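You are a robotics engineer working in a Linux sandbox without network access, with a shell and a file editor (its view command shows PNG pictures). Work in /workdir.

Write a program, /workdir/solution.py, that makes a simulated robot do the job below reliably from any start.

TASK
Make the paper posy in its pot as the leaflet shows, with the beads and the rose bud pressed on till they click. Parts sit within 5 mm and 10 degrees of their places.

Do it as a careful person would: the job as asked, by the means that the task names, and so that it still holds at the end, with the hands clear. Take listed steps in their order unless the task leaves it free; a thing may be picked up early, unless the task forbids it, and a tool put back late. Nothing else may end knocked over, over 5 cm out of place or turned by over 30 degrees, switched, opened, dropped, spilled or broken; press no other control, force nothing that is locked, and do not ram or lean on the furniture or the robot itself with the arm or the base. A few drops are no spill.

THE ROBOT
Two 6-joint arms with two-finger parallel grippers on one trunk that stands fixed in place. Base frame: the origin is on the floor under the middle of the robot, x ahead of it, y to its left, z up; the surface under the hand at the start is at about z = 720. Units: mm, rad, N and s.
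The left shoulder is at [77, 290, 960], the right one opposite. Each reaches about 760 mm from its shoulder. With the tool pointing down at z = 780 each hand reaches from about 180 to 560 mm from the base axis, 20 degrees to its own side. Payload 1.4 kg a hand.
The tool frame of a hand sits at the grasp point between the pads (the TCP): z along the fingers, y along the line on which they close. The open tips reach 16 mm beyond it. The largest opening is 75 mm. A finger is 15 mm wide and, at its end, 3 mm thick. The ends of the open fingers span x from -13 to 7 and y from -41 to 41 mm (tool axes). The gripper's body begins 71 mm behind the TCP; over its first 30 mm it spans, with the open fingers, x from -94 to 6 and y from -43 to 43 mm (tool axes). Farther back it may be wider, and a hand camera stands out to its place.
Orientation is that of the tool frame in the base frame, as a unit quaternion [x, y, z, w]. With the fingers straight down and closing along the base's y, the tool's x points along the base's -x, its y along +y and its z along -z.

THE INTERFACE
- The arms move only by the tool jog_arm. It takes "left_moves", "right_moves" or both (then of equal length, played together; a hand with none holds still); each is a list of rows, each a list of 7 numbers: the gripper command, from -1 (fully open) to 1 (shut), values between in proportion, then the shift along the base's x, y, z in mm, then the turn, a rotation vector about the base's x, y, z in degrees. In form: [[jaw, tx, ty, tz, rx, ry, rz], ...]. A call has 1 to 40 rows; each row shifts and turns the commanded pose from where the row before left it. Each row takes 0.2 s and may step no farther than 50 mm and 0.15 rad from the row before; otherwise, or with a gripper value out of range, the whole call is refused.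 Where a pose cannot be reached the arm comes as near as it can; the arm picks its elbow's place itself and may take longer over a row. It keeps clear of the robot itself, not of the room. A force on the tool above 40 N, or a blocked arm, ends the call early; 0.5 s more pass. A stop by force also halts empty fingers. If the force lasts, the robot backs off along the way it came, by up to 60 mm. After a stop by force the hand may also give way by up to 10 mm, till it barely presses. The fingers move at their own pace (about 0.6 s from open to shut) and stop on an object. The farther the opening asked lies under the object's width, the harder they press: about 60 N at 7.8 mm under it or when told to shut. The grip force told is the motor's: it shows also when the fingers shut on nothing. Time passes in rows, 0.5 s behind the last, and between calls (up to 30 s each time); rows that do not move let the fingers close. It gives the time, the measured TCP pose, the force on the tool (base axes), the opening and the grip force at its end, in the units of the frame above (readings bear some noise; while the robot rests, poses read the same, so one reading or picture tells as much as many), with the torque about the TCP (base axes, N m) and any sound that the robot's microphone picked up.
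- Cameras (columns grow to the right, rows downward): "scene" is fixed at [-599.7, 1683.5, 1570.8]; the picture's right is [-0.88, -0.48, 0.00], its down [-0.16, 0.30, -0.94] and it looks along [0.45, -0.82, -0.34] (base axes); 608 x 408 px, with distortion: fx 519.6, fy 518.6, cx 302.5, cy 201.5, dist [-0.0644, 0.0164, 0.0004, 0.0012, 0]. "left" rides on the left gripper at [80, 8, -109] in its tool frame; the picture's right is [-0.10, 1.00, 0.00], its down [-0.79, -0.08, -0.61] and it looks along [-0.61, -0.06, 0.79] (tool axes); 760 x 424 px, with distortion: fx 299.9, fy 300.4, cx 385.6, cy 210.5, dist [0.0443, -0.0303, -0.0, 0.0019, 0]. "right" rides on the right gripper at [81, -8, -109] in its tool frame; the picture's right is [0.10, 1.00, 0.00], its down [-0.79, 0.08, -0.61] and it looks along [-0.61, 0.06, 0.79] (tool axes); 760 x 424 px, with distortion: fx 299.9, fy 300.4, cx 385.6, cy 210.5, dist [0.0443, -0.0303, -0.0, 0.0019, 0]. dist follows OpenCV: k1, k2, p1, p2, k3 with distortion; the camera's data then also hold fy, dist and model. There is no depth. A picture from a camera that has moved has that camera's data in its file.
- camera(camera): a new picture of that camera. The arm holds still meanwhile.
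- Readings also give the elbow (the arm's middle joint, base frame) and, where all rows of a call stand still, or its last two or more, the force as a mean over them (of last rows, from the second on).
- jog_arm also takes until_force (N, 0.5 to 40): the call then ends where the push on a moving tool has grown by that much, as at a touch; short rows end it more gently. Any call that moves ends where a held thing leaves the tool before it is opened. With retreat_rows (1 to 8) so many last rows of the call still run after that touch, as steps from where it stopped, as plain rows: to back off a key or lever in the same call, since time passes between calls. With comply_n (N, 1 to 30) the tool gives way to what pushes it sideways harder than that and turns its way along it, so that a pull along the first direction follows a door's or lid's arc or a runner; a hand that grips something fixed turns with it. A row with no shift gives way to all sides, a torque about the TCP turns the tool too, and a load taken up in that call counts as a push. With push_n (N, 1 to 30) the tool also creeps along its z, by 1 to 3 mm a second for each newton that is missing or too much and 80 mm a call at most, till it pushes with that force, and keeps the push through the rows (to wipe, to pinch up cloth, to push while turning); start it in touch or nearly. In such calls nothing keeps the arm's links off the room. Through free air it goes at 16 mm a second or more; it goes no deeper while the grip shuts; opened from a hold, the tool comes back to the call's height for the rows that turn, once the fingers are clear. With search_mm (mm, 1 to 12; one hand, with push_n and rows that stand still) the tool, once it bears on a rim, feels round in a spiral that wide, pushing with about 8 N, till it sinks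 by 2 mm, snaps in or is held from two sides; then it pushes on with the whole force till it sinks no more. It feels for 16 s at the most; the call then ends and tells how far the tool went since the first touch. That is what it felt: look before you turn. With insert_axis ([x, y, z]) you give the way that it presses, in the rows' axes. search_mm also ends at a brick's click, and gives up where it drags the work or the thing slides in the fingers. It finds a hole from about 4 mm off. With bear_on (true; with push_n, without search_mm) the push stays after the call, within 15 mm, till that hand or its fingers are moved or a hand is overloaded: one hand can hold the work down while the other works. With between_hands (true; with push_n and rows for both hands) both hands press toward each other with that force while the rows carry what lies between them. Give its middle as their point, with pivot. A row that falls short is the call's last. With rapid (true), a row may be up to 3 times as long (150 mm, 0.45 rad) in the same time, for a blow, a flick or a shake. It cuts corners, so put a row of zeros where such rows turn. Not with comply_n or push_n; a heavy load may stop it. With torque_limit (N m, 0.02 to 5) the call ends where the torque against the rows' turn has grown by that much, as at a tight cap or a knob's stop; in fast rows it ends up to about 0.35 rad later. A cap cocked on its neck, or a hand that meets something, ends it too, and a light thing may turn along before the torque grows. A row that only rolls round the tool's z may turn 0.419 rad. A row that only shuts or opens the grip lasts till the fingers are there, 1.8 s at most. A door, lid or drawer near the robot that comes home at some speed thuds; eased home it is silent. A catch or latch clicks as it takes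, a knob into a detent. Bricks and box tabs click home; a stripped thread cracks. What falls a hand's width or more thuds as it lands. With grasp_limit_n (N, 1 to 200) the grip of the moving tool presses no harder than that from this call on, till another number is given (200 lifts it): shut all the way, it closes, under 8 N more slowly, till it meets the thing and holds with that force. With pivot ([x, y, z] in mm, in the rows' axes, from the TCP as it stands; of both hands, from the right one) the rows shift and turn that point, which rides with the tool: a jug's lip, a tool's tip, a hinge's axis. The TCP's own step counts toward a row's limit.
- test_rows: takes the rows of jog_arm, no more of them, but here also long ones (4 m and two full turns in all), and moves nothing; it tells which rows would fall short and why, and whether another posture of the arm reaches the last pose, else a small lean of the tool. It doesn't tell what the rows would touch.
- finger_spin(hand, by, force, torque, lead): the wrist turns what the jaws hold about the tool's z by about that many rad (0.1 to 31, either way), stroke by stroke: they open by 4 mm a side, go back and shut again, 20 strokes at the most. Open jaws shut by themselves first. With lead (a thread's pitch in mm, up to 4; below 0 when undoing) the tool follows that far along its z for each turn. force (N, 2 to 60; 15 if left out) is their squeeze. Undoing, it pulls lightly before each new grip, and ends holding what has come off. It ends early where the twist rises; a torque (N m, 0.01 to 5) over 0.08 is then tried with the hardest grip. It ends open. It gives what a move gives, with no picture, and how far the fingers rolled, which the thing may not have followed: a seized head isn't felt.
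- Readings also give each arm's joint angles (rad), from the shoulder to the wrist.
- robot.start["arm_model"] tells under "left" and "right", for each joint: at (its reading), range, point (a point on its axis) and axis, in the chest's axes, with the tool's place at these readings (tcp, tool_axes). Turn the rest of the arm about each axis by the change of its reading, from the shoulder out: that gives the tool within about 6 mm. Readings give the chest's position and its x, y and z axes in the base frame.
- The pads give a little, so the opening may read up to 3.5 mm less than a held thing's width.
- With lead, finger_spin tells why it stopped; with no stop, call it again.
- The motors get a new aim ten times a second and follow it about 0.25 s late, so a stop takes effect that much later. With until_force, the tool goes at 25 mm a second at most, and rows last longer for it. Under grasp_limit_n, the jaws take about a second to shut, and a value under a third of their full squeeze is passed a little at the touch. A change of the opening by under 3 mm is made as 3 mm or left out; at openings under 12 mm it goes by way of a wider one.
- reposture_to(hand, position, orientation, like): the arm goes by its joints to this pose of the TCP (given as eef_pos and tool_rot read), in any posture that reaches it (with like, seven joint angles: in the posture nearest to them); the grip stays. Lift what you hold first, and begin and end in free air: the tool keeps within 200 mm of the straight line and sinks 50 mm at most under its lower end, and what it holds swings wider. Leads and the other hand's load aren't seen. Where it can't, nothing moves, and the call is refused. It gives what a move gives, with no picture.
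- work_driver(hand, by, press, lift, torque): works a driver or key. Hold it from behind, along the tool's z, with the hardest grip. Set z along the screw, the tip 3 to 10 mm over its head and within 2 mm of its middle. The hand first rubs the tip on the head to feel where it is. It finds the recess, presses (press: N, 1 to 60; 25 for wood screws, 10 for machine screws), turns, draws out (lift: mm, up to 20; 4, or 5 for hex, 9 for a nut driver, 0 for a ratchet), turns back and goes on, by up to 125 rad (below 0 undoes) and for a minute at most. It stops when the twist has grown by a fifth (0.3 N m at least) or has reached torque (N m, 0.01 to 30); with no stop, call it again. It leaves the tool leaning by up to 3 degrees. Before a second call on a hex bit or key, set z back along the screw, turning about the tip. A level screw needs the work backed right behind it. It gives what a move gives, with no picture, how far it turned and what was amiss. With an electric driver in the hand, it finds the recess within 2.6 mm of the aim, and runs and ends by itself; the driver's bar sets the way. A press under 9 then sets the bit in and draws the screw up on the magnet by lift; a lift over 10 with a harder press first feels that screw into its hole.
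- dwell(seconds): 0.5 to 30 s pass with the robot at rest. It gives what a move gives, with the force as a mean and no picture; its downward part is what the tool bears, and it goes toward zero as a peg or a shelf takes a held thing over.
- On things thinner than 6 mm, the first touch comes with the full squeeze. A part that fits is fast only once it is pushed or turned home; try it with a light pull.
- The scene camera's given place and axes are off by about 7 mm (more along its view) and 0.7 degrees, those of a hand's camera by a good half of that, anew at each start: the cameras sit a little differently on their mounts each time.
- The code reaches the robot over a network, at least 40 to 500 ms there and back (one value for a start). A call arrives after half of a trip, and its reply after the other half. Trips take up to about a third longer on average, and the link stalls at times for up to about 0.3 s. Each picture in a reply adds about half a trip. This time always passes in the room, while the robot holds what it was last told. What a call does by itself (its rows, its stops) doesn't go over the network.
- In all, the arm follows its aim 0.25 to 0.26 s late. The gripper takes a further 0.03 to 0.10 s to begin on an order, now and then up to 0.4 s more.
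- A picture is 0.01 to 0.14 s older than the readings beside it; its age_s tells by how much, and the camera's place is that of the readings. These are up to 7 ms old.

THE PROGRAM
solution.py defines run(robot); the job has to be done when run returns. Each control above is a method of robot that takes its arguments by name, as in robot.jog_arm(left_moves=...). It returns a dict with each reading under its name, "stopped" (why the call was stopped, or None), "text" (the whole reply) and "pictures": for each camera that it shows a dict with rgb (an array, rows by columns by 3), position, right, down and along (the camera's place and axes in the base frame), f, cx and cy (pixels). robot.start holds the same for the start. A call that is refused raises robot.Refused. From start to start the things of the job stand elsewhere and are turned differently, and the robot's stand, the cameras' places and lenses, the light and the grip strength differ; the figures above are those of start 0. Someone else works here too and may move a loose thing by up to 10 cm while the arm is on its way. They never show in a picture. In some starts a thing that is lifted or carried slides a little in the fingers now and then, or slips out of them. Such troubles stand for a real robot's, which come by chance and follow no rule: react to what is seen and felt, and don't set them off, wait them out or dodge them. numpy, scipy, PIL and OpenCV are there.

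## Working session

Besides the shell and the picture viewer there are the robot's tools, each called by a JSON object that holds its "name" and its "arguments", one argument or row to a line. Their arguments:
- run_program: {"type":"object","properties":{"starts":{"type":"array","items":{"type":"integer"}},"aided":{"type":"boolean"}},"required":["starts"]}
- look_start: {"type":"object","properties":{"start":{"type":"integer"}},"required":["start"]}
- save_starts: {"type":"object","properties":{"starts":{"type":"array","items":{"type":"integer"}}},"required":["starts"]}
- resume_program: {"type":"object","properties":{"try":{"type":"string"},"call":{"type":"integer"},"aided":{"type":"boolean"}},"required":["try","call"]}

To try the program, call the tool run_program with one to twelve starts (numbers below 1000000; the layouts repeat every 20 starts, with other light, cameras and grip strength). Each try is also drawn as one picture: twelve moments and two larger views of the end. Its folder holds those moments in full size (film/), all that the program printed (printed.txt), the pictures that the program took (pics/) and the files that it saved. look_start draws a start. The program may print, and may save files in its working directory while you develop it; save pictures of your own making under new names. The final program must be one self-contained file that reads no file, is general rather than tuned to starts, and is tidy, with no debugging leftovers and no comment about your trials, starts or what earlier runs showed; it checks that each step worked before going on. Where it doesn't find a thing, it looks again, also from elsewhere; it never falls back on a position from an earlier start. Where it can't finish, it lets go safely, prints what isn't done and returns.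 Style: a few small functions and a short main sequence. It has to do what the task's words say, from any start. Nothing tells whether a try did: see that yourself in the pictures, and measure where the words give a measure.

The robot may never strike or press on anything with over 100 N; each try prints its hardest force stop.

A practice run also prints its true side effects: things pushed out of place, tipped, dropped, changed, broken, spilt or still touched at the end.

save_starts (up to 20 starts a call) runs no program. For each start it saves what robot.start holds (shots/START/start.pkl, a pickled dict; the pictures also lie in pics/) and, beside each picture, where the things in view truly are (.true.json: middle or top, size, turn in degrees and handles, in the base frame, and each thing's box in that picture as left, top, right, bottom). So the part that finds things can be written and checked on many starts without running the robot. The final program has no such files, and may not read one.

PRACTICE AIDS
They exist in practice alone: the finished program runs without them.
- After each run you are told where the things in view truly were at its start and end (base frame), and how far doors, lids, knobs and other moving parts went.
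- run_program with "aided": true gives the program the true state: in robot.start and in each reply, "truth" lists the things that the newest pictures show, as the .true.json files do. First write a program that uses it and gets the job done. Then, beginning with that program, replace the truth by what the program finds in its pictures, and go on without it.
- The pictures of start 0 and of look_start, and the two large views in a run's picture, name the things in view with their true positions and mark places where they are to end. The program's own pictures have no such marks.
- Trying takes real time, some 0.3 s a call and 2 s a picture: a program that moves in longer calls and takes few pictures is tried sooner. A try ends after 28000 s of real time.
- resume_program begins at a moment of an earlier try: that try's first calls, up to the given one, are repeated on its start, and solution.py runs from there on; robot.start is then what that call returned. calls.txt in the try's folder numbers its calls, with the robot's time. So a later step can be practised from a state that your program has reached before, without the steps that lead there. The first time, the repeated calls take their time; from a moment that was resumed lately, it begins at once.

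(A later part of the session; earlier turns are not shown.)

```bash
cd /workdir; cat dev/src/a_geometry.py dev/src/b_shapes.py
```

```text
"""Makes the paper posy of the leaflet: three leaves, three stems with a flower and a bead each, and the rose."""
import contextlib
import copy
import functools
import itertools

import cv2
import numpy as np
from scipy.linalg import block_diag
from scipy.sparse import bsr_matrix, coo_matrix
from scipy.sparse.csgraph import connected_components
from scipy.spatial import cKDTree
from scipy.spatial.transform import Rotation

DEG = np.pi / 180
X, Y, Z = np.eye(3)
IN_DEGREES = np.array([1, 1, 1, DEG, DEG, DEG])


# ---------------------------------------------------------------- poses (4 x 4 matrices, mm)

def unit(v):
    return v / np.maximum(np.linalg.norm(v, axis=-1, keepdims=True), 1e-12)


def pose(place=(0, 0, 0), axes=None):
    t = np.eye(4)
    t[:3, 3] = place
    if axes is not None:
        t[:3, :3] = axes
    return t


def shift(x=0.0, y=0.0, z=0.0):
    return pose((x, y, z))


def turn(vector):
    """A turn about the origin by a rotation vector (rad)."""
    return pose(axes=cv2.Rodrigues(np.asarray(vector, float))[0])


def about(axis, degrees):
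    return turn(axis * degrees * DEG)


def inverse(t):
    return pose(-t[:3, :3].T @ t[:3, 3], t[:3, :3].T)


def carry(t, points):
    return np.asarray(points) @ t[:3, :3].T + t[:3, 3]


def displace(twist):
    return pose(twist[:3], turn(twist[3:])[:3, :3])


def nudge(t, twist):
    """The pose shifted by twist[:3] and turned about its own origin by twist[3:], both in the outer axes."""
    return pose(t[:3, 3] + twist[:3], turn(twist[3:])[:3, :3] @ t[:3, :3])


def twist_between(a, b):
    return np.r_[b[:3, 3] - a[:3, 3], Rotation.from_matrix(b[:3, :3] @ a[:3, :3].T).as_rotvec()]


def angle_between(u, v):
    return np.arccos(np.clip(unit(u) @ unit(v), -1, 1)) / DEG


def grid_of(*axes):
    return np.stack(np.meshgrid(*axes, indexing="ij"), -1)


def ramp(value, low, high):
    return np.clip((value - low) / (high - low), 0, 1)


# ---------------------------------------------------------------- shapes

RED, GREEN, YELLOW, PALE, DARK, WOOD = range(6)


class Shape:
    """A mesh of coloured pieces; each piece is a grid of points whose rows are closed loops."""

    def __init__(self, *pieces):
        self.corners = np.concatenate([grid.reshape(-1, 3) for grid, _ in pieces])
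        faces, colours, first = [], [], 0
        for grid, colour in pieces:
            here = first + np.arange(grid.size // 3).reshape(grid.shape[:2])
            onward = np.roll(here, -1, 1)
            for triple in ((here[:-1], onward[:-1], onward[1:]), (here[:-1], onward[1:], here[1:])):
                faces.append(np.stack(triple, -1).reshape(-1, 3))
                colours.append(np.repeat(np.broadcast_to(colour, len(grid) - 1), grid.shape[1]))
            first += here.size
        self.faces, self.colours = np.concatenate(faces), np.concatenate(colours)
        meeting = {}
        for number, face in enumerate(self.faces.tolist()):
            for edge in itertools.combinations(sorted(face), 2):
                meeting.setdefault(edge, []).append(number)
        self.edges = np.array(list(meeting))
        self.sides = np.array([(numbers[0], numbers[-1]) for numbers in meeting.values()])
        a, b, c = np.moveaxis(self.corners[self.faces], 1, 0)
        normals = unit(np.cross(b - a, c - a))
        one, other = self.sides.T
        self.sharp = ((one == other) | (self.colours[one] != self.colours[other])
                      | ((normals[one] * normals[other]).sum(1) < 0.65))

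    def triangles(self, t):
        return carry(t, self.corners)[self.faces]

    def squashed(self, direction, factor):
        shape = copy.copy(self)
        shape.corners = self.corners + (factor - 1) * np.outer(self.corners @ direction, direction)
        return shape

    def skin(self):
        """Points some 2.5 mm apart, all over the surface."""
        points = []
        for a, b, c in self.corners[self.faces]:
            u, v = (np.linspace(0, 1, int(np.linalg.norm(edge) / 2) + 2)[:, None] for edge in (b - a, c - b))
            points.append((a + u[:, None] * (b - a + v * (c - b))).reshape(-1, 3))
        points = np.concatenate(points)
        return points[np.unique(np.round(points / 2.5), axis=0, return_index=True)[1]]


def lathe(profile, steps=20):
    """The grid of a profile of (radius, height) pairs, turned about z."""
    radius, height = np.array(profile, float).T
    angle = np.arange(steps) * 2 * np.pi / steps
    radius = np.maximum(radius, 0.01) * 2 / (1 + np.cos(np.pi / steps))
    return np.dstack([np.outer(radius, np.cos(angle)), np.outer(radius, np.sin(angle)), np.outer(height, np.ones(steps))])


def boxes(sections):
    """The grid through rectangles given as (x from, x to, y from, y to, z)."""
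    return np.array([[(a, c, z), (b, c, z), (b, d, z), (a, d, z)] for a, b, c, d, z in sections], float)


def petals(count, foot, bend, tip, notch, bluntness):
    """A bowl along the curve foot, bend, tip (radius, height), with its edge cut into petals down to notch."""
    across = np.tile([0, 0.25, 0.5, 0.75, 1, 0.75, 0.5, 0.25], count)
    s = np.linspace(0, 1, 5)[:, None, None] * (1 - (1 - notch) * across ** bluntness)[:, None]
    radius, height = np.moveaxis((1 - s) ** 2 * foot + 2 * s * (1 - s) * bend + s ** 2 * tip, -1, 0)
    angle = np.arange(len(across)) * 2 * np.pi / len(across)
    return np.dstack([radius * np.cos(angle), radius * np.sin(angle), height])
def bowl(colour, hub_height, *petal_form):
    hub = lathe([(7, 0), (7, hub_height), (2.2, hub_height), (2.2, 0)], 16)
    return Shape((petals(*petal_form), colour), (hub, [colour, colour, DARK]))


def stem(collar, length):
    profile = [(0, 0), (3, 0), (3, collar - 8), (7, collar), (1.8, collar), (1.8, length - 2), (0.8, length), (0, length)]
    return Shape((lathe(profile, 14), [GREEN] * 4 + [PALE] * 3))


def leaf():
    outline = [(0, 0), (2.2, 0), (4, 3), (4, 34), (8.8, 40), (13.8, 50), (16.2, 60), (16.1, 70), (14.1, 80), (10.7, 90), (6.3, 100),
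               (0.2, 112.3)]
    return Shape((boxes([(-1, 1, -half, half, z) for half, z in outline]), GREEN))


def bead():
    latitude = np.linspace(-0.9, np.pi / 2, 9)
    return Shape((lathe([(0, 0), *zip(7.6 * np.cos(latitude), 5.95 + 7.6 * np.sin(latitude))], 16), YELLOW))


# The mouths of the pot's sockets, z pointing out of them.
MIDDLE_SOCKET = shift(z=85)
ROUND_SOCKETS = [about(Z, 120 * k) @ shift(28.7, 0, 83.1) @ about(Y, 23.2) for k in range(3)]
FLAT_SOCKETS = [about(Z, 120 * k + 60) @ shift(43.2, 0, 78.5) @ about(Y, 44) for k in range(3)]


def pot():
    body = lathe([(36.4, 0), (47.1, 50.9), (50, 50.9), (50, 60), (44.7, 60), (0, 60)], 36)
    tube = lathe([(5.8, -28), (5.8, 0), (4.05, 0), (4.05, -12)], 14)
    sleeve = boxes([(-a, a, -b, b, z) for a, b, z in ((3.3, 6.45, -30), (3.3, 6.45, 0), (1.43, 4.47, 0), (1.43, 4.47, -12))])
    return Shape((body, [PALE] * 4 + [GREEN]), *[(carry(t, tube), GREEN) for t in (MIDDLE_SOCKET, *ROUND_SOCKETS)],
                 *[(carry(t, sleeve), GREEN) for t in FLAT_SOCKETS])


def racks():
    return Shape(*[(boxes([(-a, a, y - 95, y + 95, 0), (-a, a, y - 95, y + 95, 27.2), (0, 0, y, y, 27.2)]), WOOD)
                   for a, y in ((18.1, -200), (20.1, 200))])


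FINGER = np.array([(-5.9, 5.8, 0.2, 3, 14.9), (-28, 5.8, 0.8, 7.6, -10.6), (-43.6, 6, 2, 14.2, -27.5),
                   (-61.5, 6.2, 3.7, 20.7, -43.6), (-90, 7, 3.7, 24, -48), (-90, 7, 3.7, 24, -62)])


@functools.lru_cache(None)
def gripper(opening):
    finger = boxes([FINGER[0] * [1, 1, 0, 0, 1], *FINGER]) + Y * opening / 2
    body = boxes([(-44, -44, 0, 0, -60), (-94, 8, -52, 52, -60), (-94, 8, -52, 52, -86), (-76, -12, -32, 32, -86),
                  (-76, -12, -32, 32, -190)])
    return Shape((finger, DARK), (finger * [1, -1, 1], DARK), (body, DARK))


POT, RACKS, LEAF, BEAD = pot(), racks(), leaf(), bead()
SHORT_STEM, LONG_STEM = stem(75, 89), stem(102, 130)
FLOWER = bowl(PALE, 5, 6, (5, 0), (17.9, 7.2), (23.7, 16.9), 0.39, 1.12)
CALYX = bowl(GREEN, 3.5, 5, (5, 0), (20.4, 0), (26.4, 9.3), 0.28, 1.14)
LARGE_CUP = bowl(RED, 4, 5, (2, 0), (26.4, -0.5), (28.5, 25.8), 0.88, 1.9)
MIDDLE_CUP = bowl(RED, 4, 5, (4.2, 0), (21.7, 2), (20.85, 25.6), 0.89, 2.3)
SMALL_CUP = bowl(RED, 4, 4, (4, 0), (14.3, -0.4), (14.3, 24.3), 0.91, 1.9)
BUD = Shape((lathe([(0, 0), (7.1, 0), (8.3, 1.2), (8.3, 24), (5.1, 27.2), (0, 27.2)], 16), RED))
```

```bash
cd /workdir; cat dev/src/i_work.py
```

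```text
# ---------------------------------------------------------------- going and looking

def travel(scene, arm, goal, effort=500):
    """Moves the arm to a posture if there is a clear way, and tells whether there was."""
    path = route(scene.space(other=scene.robot.other(arm)), arm, goal, effort) if arm.slack(goal) > 0 else None
    if path is not None:
        arm.bias = arm.bias * (0.5 if arm.push.any() else 0)
        scene.robot.follow(arm, path, rest=2)
    return path is not None


def go(scene, arm, goal):
    """Moves the arm to a posture; the other one goes home first if it is in the way."""
    other = scene.robot.other(arm)
    if not travel(scene, arm, goal, 100):
        if not parked(other):
            travel(scene, other, home(other))
        if not travel(scene, arm, goal, 1500):
            raise Trouble(f"there is no clear way for the {arm.name} arm")


def parked(arm):
    return abs(arm.joints - home(arm)).max() < 0.1


def park(scene, arm):
    if not parked(arm):
        go(scene, arm, home(arm))


def move_to_view(scene, arm, options):
    for joints in options[:40:2]:
        with contextlib.suppress(Trouble):
            if travel(scene, arm, joints, 120):
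                return
    raise Trouble("there is no place to look from")


def overlook(scene, point, views):
    """A view of a point on the table from high up, by a free hand and from another side than these views."""
    taken = np.array([unit(view.eye - point) for view in views if view.holds(view.project(point))] + [-Z])

    def cost(directions):
        return 4 * np.maximum((directions @ taken.T).max(1) - 0.75, 0) / 0.25 + 2 * abs(directions[:, 2] - 0.85)

    arm = min((arm for arm in scene.robot.arms if arm.held is None), key=lambda arm: distance_from(arm, point))
    park(scene, scene.robot.other(arm))
    scene.robot.open(arm, 75)
    options = plan_view(scene, arm, [point + 10 * Z], cost, distances=(260, 330, 420))
    lowest = scene.bench[2, 3] + (100 if scene.pot.pose is not None else 240)
    move_to_view(scene, arm, options[arm.tool_at(options)[:, 2, 3] > lowest])
    return scene.robot.look(arm)


def seek(scene, thing, views=()):
    """Looks for a thing from new places: round where it last was, then all over the table."""
    if thing not in scene.loose:
        raise Trouble(f"a {thing.name} has gone from its place")
    views, new = list(views), []
    spots = list(scene.spots(thing, views, 2)) if views else [(inverse(scene.bench) @ thing.last)[:2, 3]] * 3
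    for spot in spots + LOOKOUTS:
        try:
            new.append(overlook(scene, carry(scene.bench, [*spot, 0]), new))
        except Trouble:
            continue
        if len(views + new) > 1 and scene.find(thing, views + new):
            shot("found", scene, new[-2:], [thing], thing.centre)
            return
    raise Trouble(f"the {thing.name} isn't to be found")


LOOKOUTS = [(70, -300), (-130, -300), (70, 0), (70, 250), (-130, 220), (-130, -40), (190, -310), (190, 300)]


def confirm(scene, thing, views, twists, label=""):
    """Fits the thing to the views; it counts as lost if they don't show it near where it should be."""
    before = thing.pose
    support = scene.search(thing, views, twists, 0.33)
    note(label, thing.name, support, twist_between(before, thing.pose) / IN_DEGREES)
    shot(label, scene, views, [thing], thing.centre)
    if support < 0.2:
        if not isinstance(thing.parent, Arm):
            thing.lose()
        raise Trouble(f"the {thing.name} isn't where it should be")


def check_pot(scene, view):
    if best_views([view], carry(scene.pot.pose, 30 * Z), 1):
        confirm(scene, scene.pot, [view], SHIFTS, "pot")


def offsets(*ranges):
    """All twists with these values (mm and degrees), the smallest first."""
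    twists = grid_of(*ranges).reshape(-1, 6)
    return twists[np.argsort(np.linalg.norm(twists, axis=1))]


STILL = (0,)
SHIFTS = offsets((-6, 0, 6), (-6, 0, 6), STILL, STILL, STILL, STILL)
SLIDES = offsets((-7, 0, 7), STILL, (-5, 0, 5), STILL, (-12, 0, 12), STILL)
SLIPS = offsets(STILL, STILL, (-4, 0, 4), STILL, STILL, STILL)
SWAYS = offsets(STILL, STILL, STILL, (-2, 0, 2), (-2, 0, 2), STILL)
HEIGHTS = offsets(STILL, STILL, (0, 4, 8, 13), STILL, STILL, STILL)


# ---------------------------------------------------------------- taking and setting down

HELD_GIVE, SOFT_GIVE = (1.2, 0.3, 1.2, 1, 4, 1), (1.2, 0.6, 1.2, 3, 4, 4)
CLAMPED = np.array([0, 1, 0, 1, 0, 1])
SEATED_GIVE = (0.3, 0.3, 0.4, 1.5, 1.5, 2)
POT_WEIGHT = 7


def grips(arm, grip):
    """Whether the fingers stand as far apart as the part is wide."""
    return max(0.3 * grip.width, grip.width - (0.45 * grip.width if grip.soft else 4.5)) < arm.opening < grip.width + 2.5


def sight(scene, thing, view, label=""):
    """Corrects the pose of a thing that is about to be taken; a part of the posy goes by its neighbours too."""
    if thing not in scene.pot.family()[1:]:
        return confirm(scene, thing, [view], SHIFTS if thing in scene.loose else SHIFTS[:1], label)
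    check_pot(scene, view)
    things = [scene.pot, *(thing if thing.parent is scene.pot else thing.parent).family()]
    scene.search(things[1], [view], SWAYS, 0.3, things[2:])
    supports = scene.refine(things, [view])
    note(label, np.round(supports, 2))
    shot(label, scene, [view], things, thing.centre)
    if supports[things.index(thing)] < 0.08:
        thing.lose()
        raise Trouble(f"the {thing.name} has gone from the posy")


def take(scene, thing, plan):
    """Grips the thing after a close look at it."""
    robot, arm, way = scene.robot, plan.arm, plan.grip.ways(scene, thing, plan.hold)
    park(scene, robot.other(arm))
    robot.open(arm, plan.opening)
    go(scene, arm, arm.reach(pose(way * plan.grip.lengths[-1]) @ thing.pose @ plan.hold))
    sight(scene, thing, robot.look(arm), "seen")
    robot.settle(arm, pose(way * 14) @ thing.pose @ plan.hold, 1.5)
    sight(scene, thing, robot.look(arm), "close")
    tool = thing.pose @ plan.hold
    miss = robot.settle(arm, tool, 0.9)
    robot.shut(arm, plan.grip.force)
    note("gripped", miss, arm.opening, twist_between(tool, arm.tool)[:3])
    if not grips(arm, plan.grip):
        raise Trouble(f"the fingers missed the {thing.name}")
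    thing.last = thing.pose
    off = (carry(inverse(arm.tool), carry(tool, 12 * Z)) - 12 * Z) * [1, 0, 1]
    thing.attach(arm, arm.tool @ pose(off) @ inverse(plan.hold), SOFT_GIVE if plan.grip.soft else HELD_GIVE, arm.tool @ shift(z=10))
    arm.held, arm.grip = thing, plan.grip
    if plan.grip.soft:
        thing.shape = thing.form.squashed(plan.hold[:3, 1], min((arm.opening + 0.3) / plan.grip.width, 1))
        thing.forms.append(thing.shape)


def lift(scene, arm, step):
    arm.push = scene.bench[:3, 2] * POT_WEIGHT * (arm.held is scene.pot)
    scene.robot.settle(arm, pose(step) @ arm.tool, 4)
    note("lifted", arm.opening)
    if arm.held.form is not LEAF:
        confirm(scene, arm.held, [scene.robot.look(arm)], SLIDES, "lifted")


def let_go(scene, arm, way, length):
    """Opens the fingers a little and draws them off along the way."""
    arm.held = None
    scene.robot.open(arm, min(arm.grip.width + 3, 75))
    scene.robot.follow(arm, straight(arm, arm.tool, pose(way * length) @ arm.tool), rest=2)


def set_down(scene, arm, goal, height):
    robot, thing, up = scene.robot, arm.held, scene.bench[:3, 2]
    go(scene, arm, arm.reach(pose(up * height) @ goal @ inverse(thing.local)))
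    confirm(scene, thing, [robot.look(arm)], SLIDES, "carried")
    tool = goal @ inverse(thing.local)
    robot.settle(arm, pose(up * 5) @ tool, 2)
    if arm.push.any():
        robot.follow(arm, straight(arm, arm.tool, tool, 2))
        arm.push, arm.bias = np.zeros(3), np.zeros(6)
    robot.settle(arm, tool, 1.5, tries=2)
    scene.lay(thing, goal)
    let_go(scene, arm, up, LIFT)
    confirm(scene, thing, [robot.look(arm)], SHIFTS, "set down")


def fetch(scene, thing, plan, height=LIFT):
    if plan.arm.held is not thing:
        way = plan.grip.ways(scene, thing, plan.hold)
        take(scene, thing, plan)
        lift(scene, plan.arm, way * min(height, plan.grip.lengths[-1]))


def shift_to(scene, thing, plan):
    if plan is None:
        raise Trouble(f"there is no way to move the {thing.name}")
    note("===== move", thing.name, plan.arm.name, plan.merit, plan.goal[:2, 3])
    height = 16 if np.linalg.norm((plan.goal - thing.pose)[:3, 3]) < 25 else LIFT
    fetch(scene, thing, plan, height)
    set_down(scene, plan.arm, plan.goal, height)


def drag(scene, thing):
    """Slides a flat part out of a place where it can't be gripped."""
    robot, up, (arm, tool, step) = scene.robot, scene.bench[:3, 2], plan_drag(scene, thing)
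    note("===== drag", thing.name, arm.name, step)
    hold = inverse(thing.pose) @ tool
    park(scene, robot.other(arm))
    robot.shut(arm, 20)
    go(scene, arm, arm.reach(pose(up * 25) @ tool))
    confirm(scene, thing, [robot.look(arm)], SHIFTS, "seen")
    tool = thing.pose @ hold
    robot.settle(arm, pose(up * 4) @ tool, 1.2)
    arm.push = -4 * up
    robot.follow(arm, straight(arm, arm.tool, tool, 2), rest=2)
    robot.follow(arm, straight(arm, tool, pose(step) @ tool, 2))
    note("dragged", twist_between(pose(step) @ tool, arm.tool)[:3], arm.force)
    arm.push = np.zeros(3)
    scene.lay(thing, pose(step) @ thing.pose)
    robot.follow(arm, straight(arm, arm.tool, pose(up * 25) @ arm.tool), rest=2)
    confirm(scene, thing, [robot.look(arm)], SHIFTS, "dragged")


def relay(scene, thing, onward=None):
    """Brings a loose part to a better place on the table."""
    plan = plan_relay(scene, thing, onward)
    if plan is None and thing.form in (CALYX, FLOWER) and thing.parent is scene.racks:
        drag(scene, thing)
    else:
        shift_to(scene, thing, plan)


# ---------------------------------------------------------------- fitting

def press(robot, arm, tool, axis):
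    """Goes on to the pose, pushing harder and harder against the axis, till it clicks or the hand strays."""
    clicks = robot.clicks
    for force in range(3, 34, 3):
        off = (arm.tool - tool)[:3, 3]
        if robot.clicks > clicks or off @ axis < -3 - 0.15 * force or np.linalg.norm(np.cross(off, axis)) > 4 + 0.15 * force:
            break
        arm.push = -axis * force
        robot.follow(arm, [arm.reach(pose(max(off @ axis - 3, 0) * axis) @ tool)], rest=2)
        note("press", force, arm.force @ axis, arm.force, twist_between(tool, arm.tool)[:3] @ axis, twist_between(tool, arm.tool)[:3], robot.clicks - clicks)
    arm.push = np.zeros(3)
    robot.follow(arm, [arm.reach(pose(max((arm.tool - tool)[:3, 3] @ axis, 0) * axis) @ tool)], rest=2)


class Fitting:
    """One hand brings a part to its seat while the other one's camera watches from the side."""

    def __init__(self, scene, arm, seat, goal):
        self.scene, self.robot, self.thing, self.seat, self.arm = scene, scene.robot, arm.held, seat, arm
        goal = inverse(seat.pose) @ goal
        self.drop, self.spin, self.clicks = goal[2, 3], pose(axes=goal[:3, :3]), scene.robot.clicks

    @property
    def axis(self):
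        return self.seat.pose[:3, 2]

    @property
    def height(self):
        return self.seat.offset(self.thing)[1]

    def tool_for(self, height, x=0.0, y=0.0):
        return self.seat.pose @ shift(x, y, height) @ self.spin @ inverse(self.thing.local)

    def watch(self):
        scene, seat, other = self.scene, self.seat, self.robot.other(self.arm)
        tools = np.array([self.tool_for(height) for height in (seat.entry, self.drop, self.drop + 45)])
        mouth = carry(seat.pose, seat.entry * Z)
        own = unit(np.cross(self.axis, (tools[0] @ self.arm.mount)[:3, 3] - mouth))

        def cost(directions):
            return 3 * abs(directions @ self.axis - 0.3) + 8 * (1 - abs(directions @ own)) ** 2

        self.robot.open(other, 75)
        marks = [mouth + self.axis, mouth + 6 * self.axis]
        move_to_view(scene, other, plan_view(scene, other, marks, cost, [self.thing, *self.hosts()], self.arm.reach(tools)))

    def hosts(self):
        """The pot, and the stem with what is on it."""
        host = self.seat.host
        on_it = [thing for thing in self.scene.placed([self.thing]) if thing.parent is host is not self.scene.pot]
        return list(dict.fromkeys([self.scene.pot, host, *on_it]))

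    def measure(self, label=""):
        scene, thing, seat = self.scene, self.thing, self.seat
        views = own, side = self.robot.look(self.arm), self.robot.look(self.robot.other(self.arm))
        scene.pot.local = inverse(scene.bench) @ pose(scene.misplacement(own, self.hosts(), [2.5, 2.5, 1])) @ scene.pot.pose
        moved = scene.misplacement(side, self.hosts(), [3, 3, 3])
        side.camera, side.jaws = pose(-moved) @ side.camera, side.jaws - moved
        own.give, side.give = 0.3, 1.2
        if seat.host is scene.long_stem:
            scene.search(seat.host, views, SWAYS, 0.33, self.hosts()[2:])
        if thing.parent is self.arm:
            thing.straighten(CLAMPED * (not self.arm.grip.soft))
            scene.search(thing, views, SLIDES, 0.4)
        scene.search(thing, views, SLIPS if thing.parent is self.arm else HEIGHTS)
        things = [*self.hosts(), thing]
        supports = scene.refine(things, views)
        note(label, np.round(supports, 2), (inverse(seat.pose) @ thing.pose)[:3, 3] - seat.entry * Z, "lean", seat.offset(thing)[2],
             "pot", scene.pot.pose[:3, 3], "side", moved, "in hand", twist_between(thing.first, thing.local) / IN_DEGREES if thing.parent is self.arm else "")
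        shot(label, scene, views, things, carry(seat.pose, seat.entry * Z))
        if max(supports[:-1]) < 0.2:
            scene.pot.lose()
        if max(supports[:-1]) < 0.2 or supports[-1] < 0.17:
            raise Trouble(f"the pot or the {thing.name} isn't where it should be")

    def hover(self, height, tolerance):
        across = np.diag([1, 1, 0.3]) @ self.seat.pose[:3, :3].T
        return self.robot.settle(self.arm, self.tool_for(height), tolerance, self.thing.local[:3, 3], across)

    def advance(self):
        """Goes on by a step so short that it presses only lightly where it is blocked."""
        goal = self.tool_for(max(min(self.height, self.seat.entry) - 3, self.drop))
        self.robot.follow(self.arm, straight(self.arm, self.arm.tool, goal, 1.5))
        note("  advanced", (inverse(self.seat.pose) @ self.thing.pose)[:3, 3] - self.seat.entry * Z, self.arm.force)

    def feed(self):
        """Feeds the part in; where it bears on the rim, it is rubbed round on it."""
        self.advance()
        for radius in (0.9, 1.6):
            if self.height < self.seat.entry - 1.4:
                break
            angles = np.arange(16) * np.pi / 4
            ring = radius * np.minimum(np.sin(angles / 4) * 2, 1) * np.array([np.cos(angles), np.sin(angles)])
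            self.arm.push = -2.5 * self.axis
            self.robot.follow(self.arm, self.arm.reach(np.array([self.tool_for(self.seat.entry - 1, *xy) for xy in ring.T])))
            self.arm.push = np.zeros(3)
            note("  rubbed", (inverse(self.seat.pose) @ self.thing.pose)[:3, 3] - self.seat.entry * Z, self.arm.force)
            self.advance()
        if self.height < self.seat.entry - 1.4:
            self.advance()

    def enter(self):
        entry = self.seat.entry
        go(self.scene, self.arm, self.arm.reach(self.tool_for(entry + 20)))
        check_pot(self.scene, self.robot.look(self.arm))
        self.watch()
        self.measure("above")
        for _ in range(8):
            self.hover(entry + 3, 0.8)
            self.measure("near")
            note("  hover", self.hover(entry + 1.5, 0.45))
            self.feed()
            self.measure("fed")
            aside, height, _ = self.seat.offset(self.thing)
            if height < entry - 2 and aside < 2:
                return
            self.hover(entry + 6, 2)
        raise Trouble(f"the {self.thing.name} doesn't go in")

    def lower(self):
        self.robot.settle(self.arm, self.tool_for(self.drop), 1.5, self.thing.local[:3, 3], self.axis[None], 2)
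        note("down", (inverse(self.seat.pose) @ self.thing.pose)[:3, 3], self.arm.force)

    def press(self):
        with contextlib.suppress(Trouble):
            press(self.robot, self.arm, self.tool_for(0), self.axis)
        self.arm.push = np.zeros(3)
        self.seat.clicked = self.robot.clicks > self.clicks

    def leave(self):
        scene, thing, seat = self.scene, self.thing, self.seat
        fingertips = carry(inverse(seat.pose), carry(self.arm.tool, 15 * Z))[2]
        thing.attach(seat.host, seat.pose @ self.spin, (0.6, 0.6, 3, 3, 3, 10))
        let_go(scene, self.arm, self.axis, max(self.drop + thing.height - fingertips + 14, 30))
        self.measure("released")
        if thing.form in (SHORT_STEM, LONG_STEM):
            thing.local = thing.local @ inverse(self.spin)
        thing.attach(seat.host, thing.pose, SEATED_GIVE)


def fit_on(scene, thing, seat, plan):
    note("===== fit", thing.name, plan.arm.name, plan.merit, "tilt", angle_between(plan.hold[:3, 2], -Z), "drop", (inverse(seat.pose) @ plan.goal)[2, 3])
    fetch(scene, thing, plan)
    fitting = Fitting(scene, plan.arm, seat, plan.goal)
    fitting.enter()
    (fitting.press if thing.form is BEAD else fitting.lower)()
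    fitting.leave()


def put_back(scene, arm):
    """Stands a held leaf or stem in its rack again, by feel."""
    thing, seat = arm.held, Seat(scene.racks, inverse(scene.bench) @ arm.held.last, 21)
    fitting = Fitting(scene, arm, seat, seat.goals(1)[0])
    note("===== put back", thing.name)
    park(scene, scene.robot.other(arm))
    go(scene, arm, arm.reach(fitting.tool_for(LIFT)))
    for _ in range(5):
        fitting.hover(seat.entry + 2, 0.5)
        fitting.feed()
        if fitting.height < seat.entry - 3:
            fitting.lower()
            thing.attach(scene.racks, seat.pose, RACKED_GIVE)
            return let_go(scene, arm, fitting.axis, LIFT + 15)
    raise Trouble(f"the {thing.name} doesn't go back into its rack")


def bring_home(scene, thing, seat):
    """Takes hold of a part that is on its way in already, and pushes it home or presses it on."""
    grip = BUD_FROM_ABOVE if thing is scene.bud else GRIPS[thing.form]
    goal = max(seat.goals(0 if seat.clicks else seat.drops[-1] / 2), key=lambda goal: goal[:3, 0] @ thing.pose[:3, 0])
    plan = plan_move(scene, thing, goal[None], seat.pose[:3, 2], (8, 20), grip)
    if plan is None:
        raise Trouble(f"there is no way to bring the {thing.name} home")
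    note("===== bring home", thing.name, plan.arm.name, plan.merit, "tilt", angle_between(plan.hold[:3, 2], -Z), plan.opening)
    take(scene, thing, plan)
    fitting = Fitting(scene, plan.arm, seat, plan.goal)
    fitting.watch()
    (fitting.press if seat.clicks else fitting.lower)()
    fitting.leave()
```

```bash
cd /workdir; cat dev/src/j_job.py dev/debug.py
```

```text
# ---------------------------------------------------------------- the job

def steps_of(scene):
    """The leaflet's steps in their order: for each, the parts and their seats."""
    def socket(mouth, spins=ANY_TURN):
        return Seat(scene.pot, mouth @ shift(z=-22), 22, spins=spins)

    def pin(stem, height, drops, **more):
        return Seat(stem, shift(z=height), stem.height - height, drops, **more)

    rose = zip([scene.calyx, *scene.cups], (102, 105.5, 109.5, 113.5), ((2, 5, 8), (2, 5, 8), (11, 13), (10, 11)))
    return [(scene.leaves, [socket(mouth, (0, 180)) for mouth in FLAT_SOCKETS]),
            (scene.stems, [socket(mouth) for mouth in ROUND_SOCKETS]),
            (scene.flowers, [pin(stem, 75, (1.5, 3, 5), spins=range(0, 360, 60)) for stem in scene.stems]),
            (scene.beads, [pin(stem, 80, (1,), clicks=True) for stem in scene.stems]),
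            ([scene.long_stem], [socket(MIDDLE_SOCKET)]),
            *[([thing], [pin(scene.long_stem, height, drops)]) for thing, height, drops in rose],
            ([scene.bud], [pin(scene.long_stem, 117.5, (8, 9), clicks=True)])]


def rehearse(scene, steps):
    """Seats the parts in thought, and tells whether the hands can do that."""
    for things, seats in steps:
        loose = things[0] in scene.loose
        for thing, seat, plan in [(*pair, None) for pair in zip(things, seats)] if loose else pair_off(scene, things, seats):
            plan = plan or loose and plan_free_fit(scene, thing, seat) or None
            note("    rehearse", thing.name, merit_of(plan), plan and plan.arm.name)
            if merit_of(plan) < 9:
                return False
            thing.attach(seat.host, seat.pose)
    return True


def choose_pot_place(scene, steps):
    """Where the pot is to stand: near the robot, with a round socket facing the right arm."""
    places, room = room_on_table(scene, scene.loose)
    spots, right, left = places[:, :3, 3], *scene.robot.arms
    crowd = sum(1 - ramp(np.linalg.norm((spots - thing.centre)[:, :2], axis=1), 90, 130) for thing in scene.loose[1:])
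    costs = abs(distance_from(right, spots) - 380) + np.maximum(distance_from(left, spots) - 520, 0) + 20 * crowd
    costs += 2 * np.maximum(370 - spots[:, 0], 0) - np.minimum(room, 100)
    for place in spread_out(places, np.where(room > 65, costs, np.inf), 25, 20):
        outward = inverse(scene.bench)[:3, :3] @ (place - foot_of(1))[:3, 3]
        place = place @ turn(Z * np.arctan2(outward[1], outward[0])) @ about(Z, 60)
        note("  pot place", place[:2, 3])
        with scene.imagined():
            for thing in scene.loose:
                thing.lose()
            scene.lay(scene.pot, place)
            for leaf, seat in zip(*steps[0]):
                leaf.attach(scene.pot, seat.pose)
            if rehearse(scene, steps[1:4]):
                return place
    raise Trouble("there is no place for the pot")


def recover(scene):
    """After trouble: notes what has slipped from the fingers, and draws the hands back."""
    robot = scene.robot
    for arm in robot.arms:
        thing = arm.held
        robot.jog(arm, [[arm.jaw, 0, 0, 0, 0, 0, 0]] * 5)
        if thing is not None and not grips(arm, arm.grip):
            thing.lose()
            arm.held = None
        if arm.held is not scene.pot:
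            arm.push = np.zeros(3)
        if arm.held is None and arm.jaw > 0.99:
            robot.open(arm, min(arm.opening + 14, 75))
        if scene.space().gap(arm, arm.joints, arm.opening, arm.carried)[0] < 10:
            back = arm.tool @ shift(z=-30) if arm.held is None else arm.tool @ pose(30 * arm.held.local[:3, 2])
            path = straight(arm, arm.tool, back)
            robot.follow(arm, [arm.joints, *path[arm.slack(path) > 0.05]])


def persist(scene, things, action):
    """Repeats an action till it tells that its work is done, finding first what is lost."""
    for _ in range(TRIES):
        for thing in [scene.pot, *things]:
            if thing.pose is None:
                seek(scene, thing)
        try:
            if action():
                return
        except Trouble as trouble:
            note("TROUBLE", trouble)
            with contextlib.suppress(Trouble):
                recover(scene)
    raise Trouble(f"the {things[0].name} isn't done after {TRIES} tries")


TRIES = 9


def make_room(scene, thing):
    """Moves a part that lies where the posy is to stand or would be shut in by it; tells whether it is clear."""
    spot = scene.pot_place[:3, 3]
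    if np.linalg.norm((thing.centre - spot)[:2]) > POSY_RADIUS - 20 and thing.parent is scene.racks:
        return True
    relay(scene, thing)
    return False


def pot_stands_right(scene):
    twists = [twist_between(scene.pot.pose, scene.pot_place @ about(Z, angle)) / IN_DEGREES for angle in (0, 120, 240)]
    return min(map(np.linalg.norm, twists)) < 15 and scene.pot.parent is scene.racks


def turn_pot(scene, thing, seat):
    """Stands the pot at its place, turned so that the part can be brought to this seat."""
    goals = []
    for angle in (0, 120, 240):
        with scene.imagined():
            scene.lay(scene.pot, scene.pot_place @ about(Z, angle))
            goals.append((merit_of(plan_fit(scene, thing, seat)), scene.pot.pose))
    best = max(merit for merit, _ in goals)
    goals = np.array([goal for merit, goal in goals if merit > min(best - 1, FAIR)])
    plan = plan_move(scene, scene.pot, goals, grip=easiest_grip(scene, scene.pot)[0])
    if plan is None and isinstance(thing.parent, Arm):
        put_back(scene, thing.parent)
    else:
        shift_to(scene, scene.pot, plan)


def seated(thing, seat):
    if thing.parent is not seat.host or thing.pose is None:
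        return False
    aside, height, lean = seat.offset(thing)
    return aside < 3 and abs(height) < 3 and lean < 8 and seat.clicked == seat.clicks


def seat_part(scene, thing, seat):
    """Does the next thing that brings the part to its seat, and tells whether it is there."""
    if thing.parent is seat.host:
        bring_home(scene, thing, seat)
        return seated(thing, seat)
    plan = plan_fit(scene, thing, seat)
    if thing in scene.leaves and (merit_of(plan) < FAIR or not pot_stands_right(scene)):
        turn_pot(scene, thing, seat)
    elif thing in scene.loose and merit_of(plan) < min(10, merit_of(onward := plan_free_fit(scene, thing, seat)) - 3):
        relay(scene, thing, onward)
    elif plan is not None:
        fit_on(scene, thing, seat, plan)
    elif isinstance(thing.parent, Arm):
        put_back(scene, thing.parent)
    else:
        turn_pot(scene, thing, seat)
    return seated(thing, seat)


def do_step(scene, things, seats):
    while left := [thing for thing in things if not any(seated(thing, seat) for seat in seats)]:
        checkpoint(scene)
        persist(scene, left, lambda: True)
        free = [seat for seat in seats if not any(seated(thing, seat) for thing in things)]
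        thing, seat, _ = pair_off(scene, left, free)[0]
        persist(scene, [thing], functools.partial(seat_part, scene, thing, seat))


def look_round(robot):
    """Calibrates the arms and finds everything."""
    views = survey(robot)
    scene = Scene(robot, views, calibrate(robot, views))
    for thing in [thing for thing in scene.loose if not scene.find(thing, views)]:
        seek(scene, thing, views)
    scene.level(views)
    return scene


def make_posy(scene):
    steps = scene.steps
    if not hasattr(scene, "pot_place"):
        scene.pot_place = choose_pot_place(scene, steps)
        checkpoint(scene)
    if len(scene.pot.family()) == 1:
        for thing in scene.loose[1:]:
            persist(scene, [thing], functools.partial(make_room, scene, thing))
    for things, seats in steps:
        do_step(scene, things, seats)


def empty_hand(scene, arm):
    if arm.held is scene.pot:
        set_down(scene, arm, scene.pot.last, LIFT)
    elif arm.held in scene.loose:
        relay(scene, arm.held)
    elif arm.held is not None:
        put_back(scene, arm)


def finish(scene):
    """Empties the hands, takes them out of the way and tells what isn't done."""
    for action, arm in itertools.product((empty_hand, empty_hand, park, park), scene.robot.arms):
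        with contextlib.suppress(Trouble):
            action(scene, arm)
    missing = [thing.name for things, seats in scene.steps for thing in things if not any(seated(thing, seat) for seat in seats)]
    print(f"Not in place: {', '.join(missing)}." if missing else "The posy is finished.")


# ---- development only
import pickle, time, os, traceback, glob, resource
LOG = open("log.txt", "w")
TRACE, COUNT, T0, CALLS = [], [0, 0.0], time.time(), [0]
np.set_printoptions(precision=2, suppress=True, linewidth=200)
def note(*a):
    print("%4d" % COUNT[1], *[np.round(x, 2) if isinstance(x, (float, np.floating)) else x for x in a], file=LOG, flush=True)
def heard(reply):
    COUNT[1] = reply["t"]
    extra = [l for l in reply["text"].split("\n") if l.strip() and not l.startswith(("t:", "left_", "right_", "chest", "left joints allow", "right joints allow"))]
    if extra or reply["stopped"]:
        note("  HEARD", reply["stopped"], extra)
def trace(arm, goal):
    TRACE.append(dict(t=COUNT[1], arm=arm.name, goal=np.array(goal), order=arm.order.copy(), motors=arm.motors.copy(), joints=arm.joints, play=arm.play,
                      heading=arm.heading.copy(), bias=arm.bias.copy(), force=arm.force, torque=arm.torque, push=arm.push.copy(), opening=arm.opening))
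def packed(view):
    import cv2
    pic = dict(view.picture); pic["rgb"] = cv2.imencode(".png", pic["rgb"], [cv2.IMWRITE_PNG_COMPRESSION, 1])[1]
    return dict(arm=view.arm.name, picture=pic, posture=view.posture, camera=view.camera, tool=view.tool, jaws=view.jaws, other_hand=view.other_hand)
def shot(label, scene, views, things, centre):
    os.makedirs("shots", exist_ok=True)
    COUNT[0] += 1
    pickle.dump(dict(label=label, views=[packed(v) for v in views], which=[scene.things.index(t) for t in things], centre=centre,
                     poses=[t.pose for t in scene.things], corners=[None if t.shape is t.form else t.shape.corners for t in scene.things],
                     local=[t.local for t in scene.things], hinge=[t.hinge for t in scene.things], give=[t.give for t in scene.things],
                     parent=[None if t.parent is None else t.parent.name if isinstance(t.parent, Arm) else scene.things.index(t.parent) for t in scene.things],
                     tools={a.name: a.tool for a in scene.robot.arms}, bench=scene.bench, leaflet=scene.leaflet, t=COUNT[1]),
                open("shots/%03d.pkl" % COUNT[0], "wb"))
    print("[%d]" % COUNT[0], file=LOG, end="")
class Counting:
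    def __init__(self, link):
        self.link, self.start, self.Refused = link, link.start, link.Refused
    def __getattr__(self, name):
        def call(**k):
            CALLS[0] += 1
            return getattr(self.link, name)(**k)
        return call
def _named():
    return {id(v): k for k, v in globals().items() if isinstance(v, (Shape, type, Grip))}
class Saver(pickle.Pickler):
    names = None
    def persistent_id(self, obj):
        return "link" if isinstance(obj, Counting) else self.names.get(id(obj)) if isinstance(obj, (Shape, type, Grip)) else None
def checkpoint(scene):
    r = scene.robot
    r.jog(r.right, [[r.right.jaw, 0, 0, 0, 0, 0, 0]])
    os.makedirs("ckpt", exist_ok=True)
    with open("ckpt/%.2f_%d.pkl" % (COUNT[1], CALLS[0]), "wb") as f:
        s = Saver(f); s.names = _named(); s.dump((scene, CALLS[0]))
    note("##### checkpoint call", CALLS[0], "real", round(time.time() - T0), "cpu", round(time.process_time()))
def restore(link):
    name = open("/workdir/dev/resume.txt").read().strip()
    class Loader(pickle.Unpickler):
        def persistent_load(self, key):
            return link if key == "link" else globals()[key]
    scene, CALLS[0] = Loader(open(name, "rb")).load()
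    for arm in scene.robot.arms:
        was = arm.motors
        arm.read(link.start)
        note("resumed", name, link.start["t"], (arm.motors - was) * 1000)
    clicked = [[s.clicked for s in seats] for _, seats in scene.steps]
    scene.steps = steps_of(scene)[-len(clicked):]
    for flags, (_, seats) in zip(clicked, scene.steps):
        for flag, seat in zip(flags, seats):
            seat.clicked = flag
    return scene
_survey = survey
def survey(robot):
    views = _survey(robot)
    pickle.dump(dict(start=robot.link.start, views=[dict(packed(v), picture=v.picture) for v in views]), open("survey.pkl", "wb"))
    return views
def run(link):
    link, scene = Counting(link), None
    try:
        if link.start["t"] > 0:
            scene = restore(link)
        else:
            scene = look_round(Robot(link))
            scene.steps = steps_of(scene)
            if os.path.exists("/workdir/dev/rose_only"):
                scene.pot_place = choose_pot_place(scene, scene.steps)
                for thing in scene.loose[1:]:
                    persist(scene, [thing], functools.partial(make_room, scene, thing))
                shift_to(scene, scene.pot, plan_move(scene, scene.pot, np.array([scene.pot_place @ about(Z, a) for a in (0, 120, 240)]), grip=easiest_grip(scene, scene.pot)[0]))
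                scene.steps = scene.steps[4:]
        make_posy(scene)
        note("DONE")
    except Exception:
        note(traceback.format_exc())
    try:
        finish(scene)
    except Exception:
        note(traceback.format_exc())
    pickle.dump(TRACE, open("trace.pkl", "wb"))
    note("real time", time.time() - T0, "cpu", time.process_time(), "MB", resource.getrusage(0).ru_maxrss // 1000)
```

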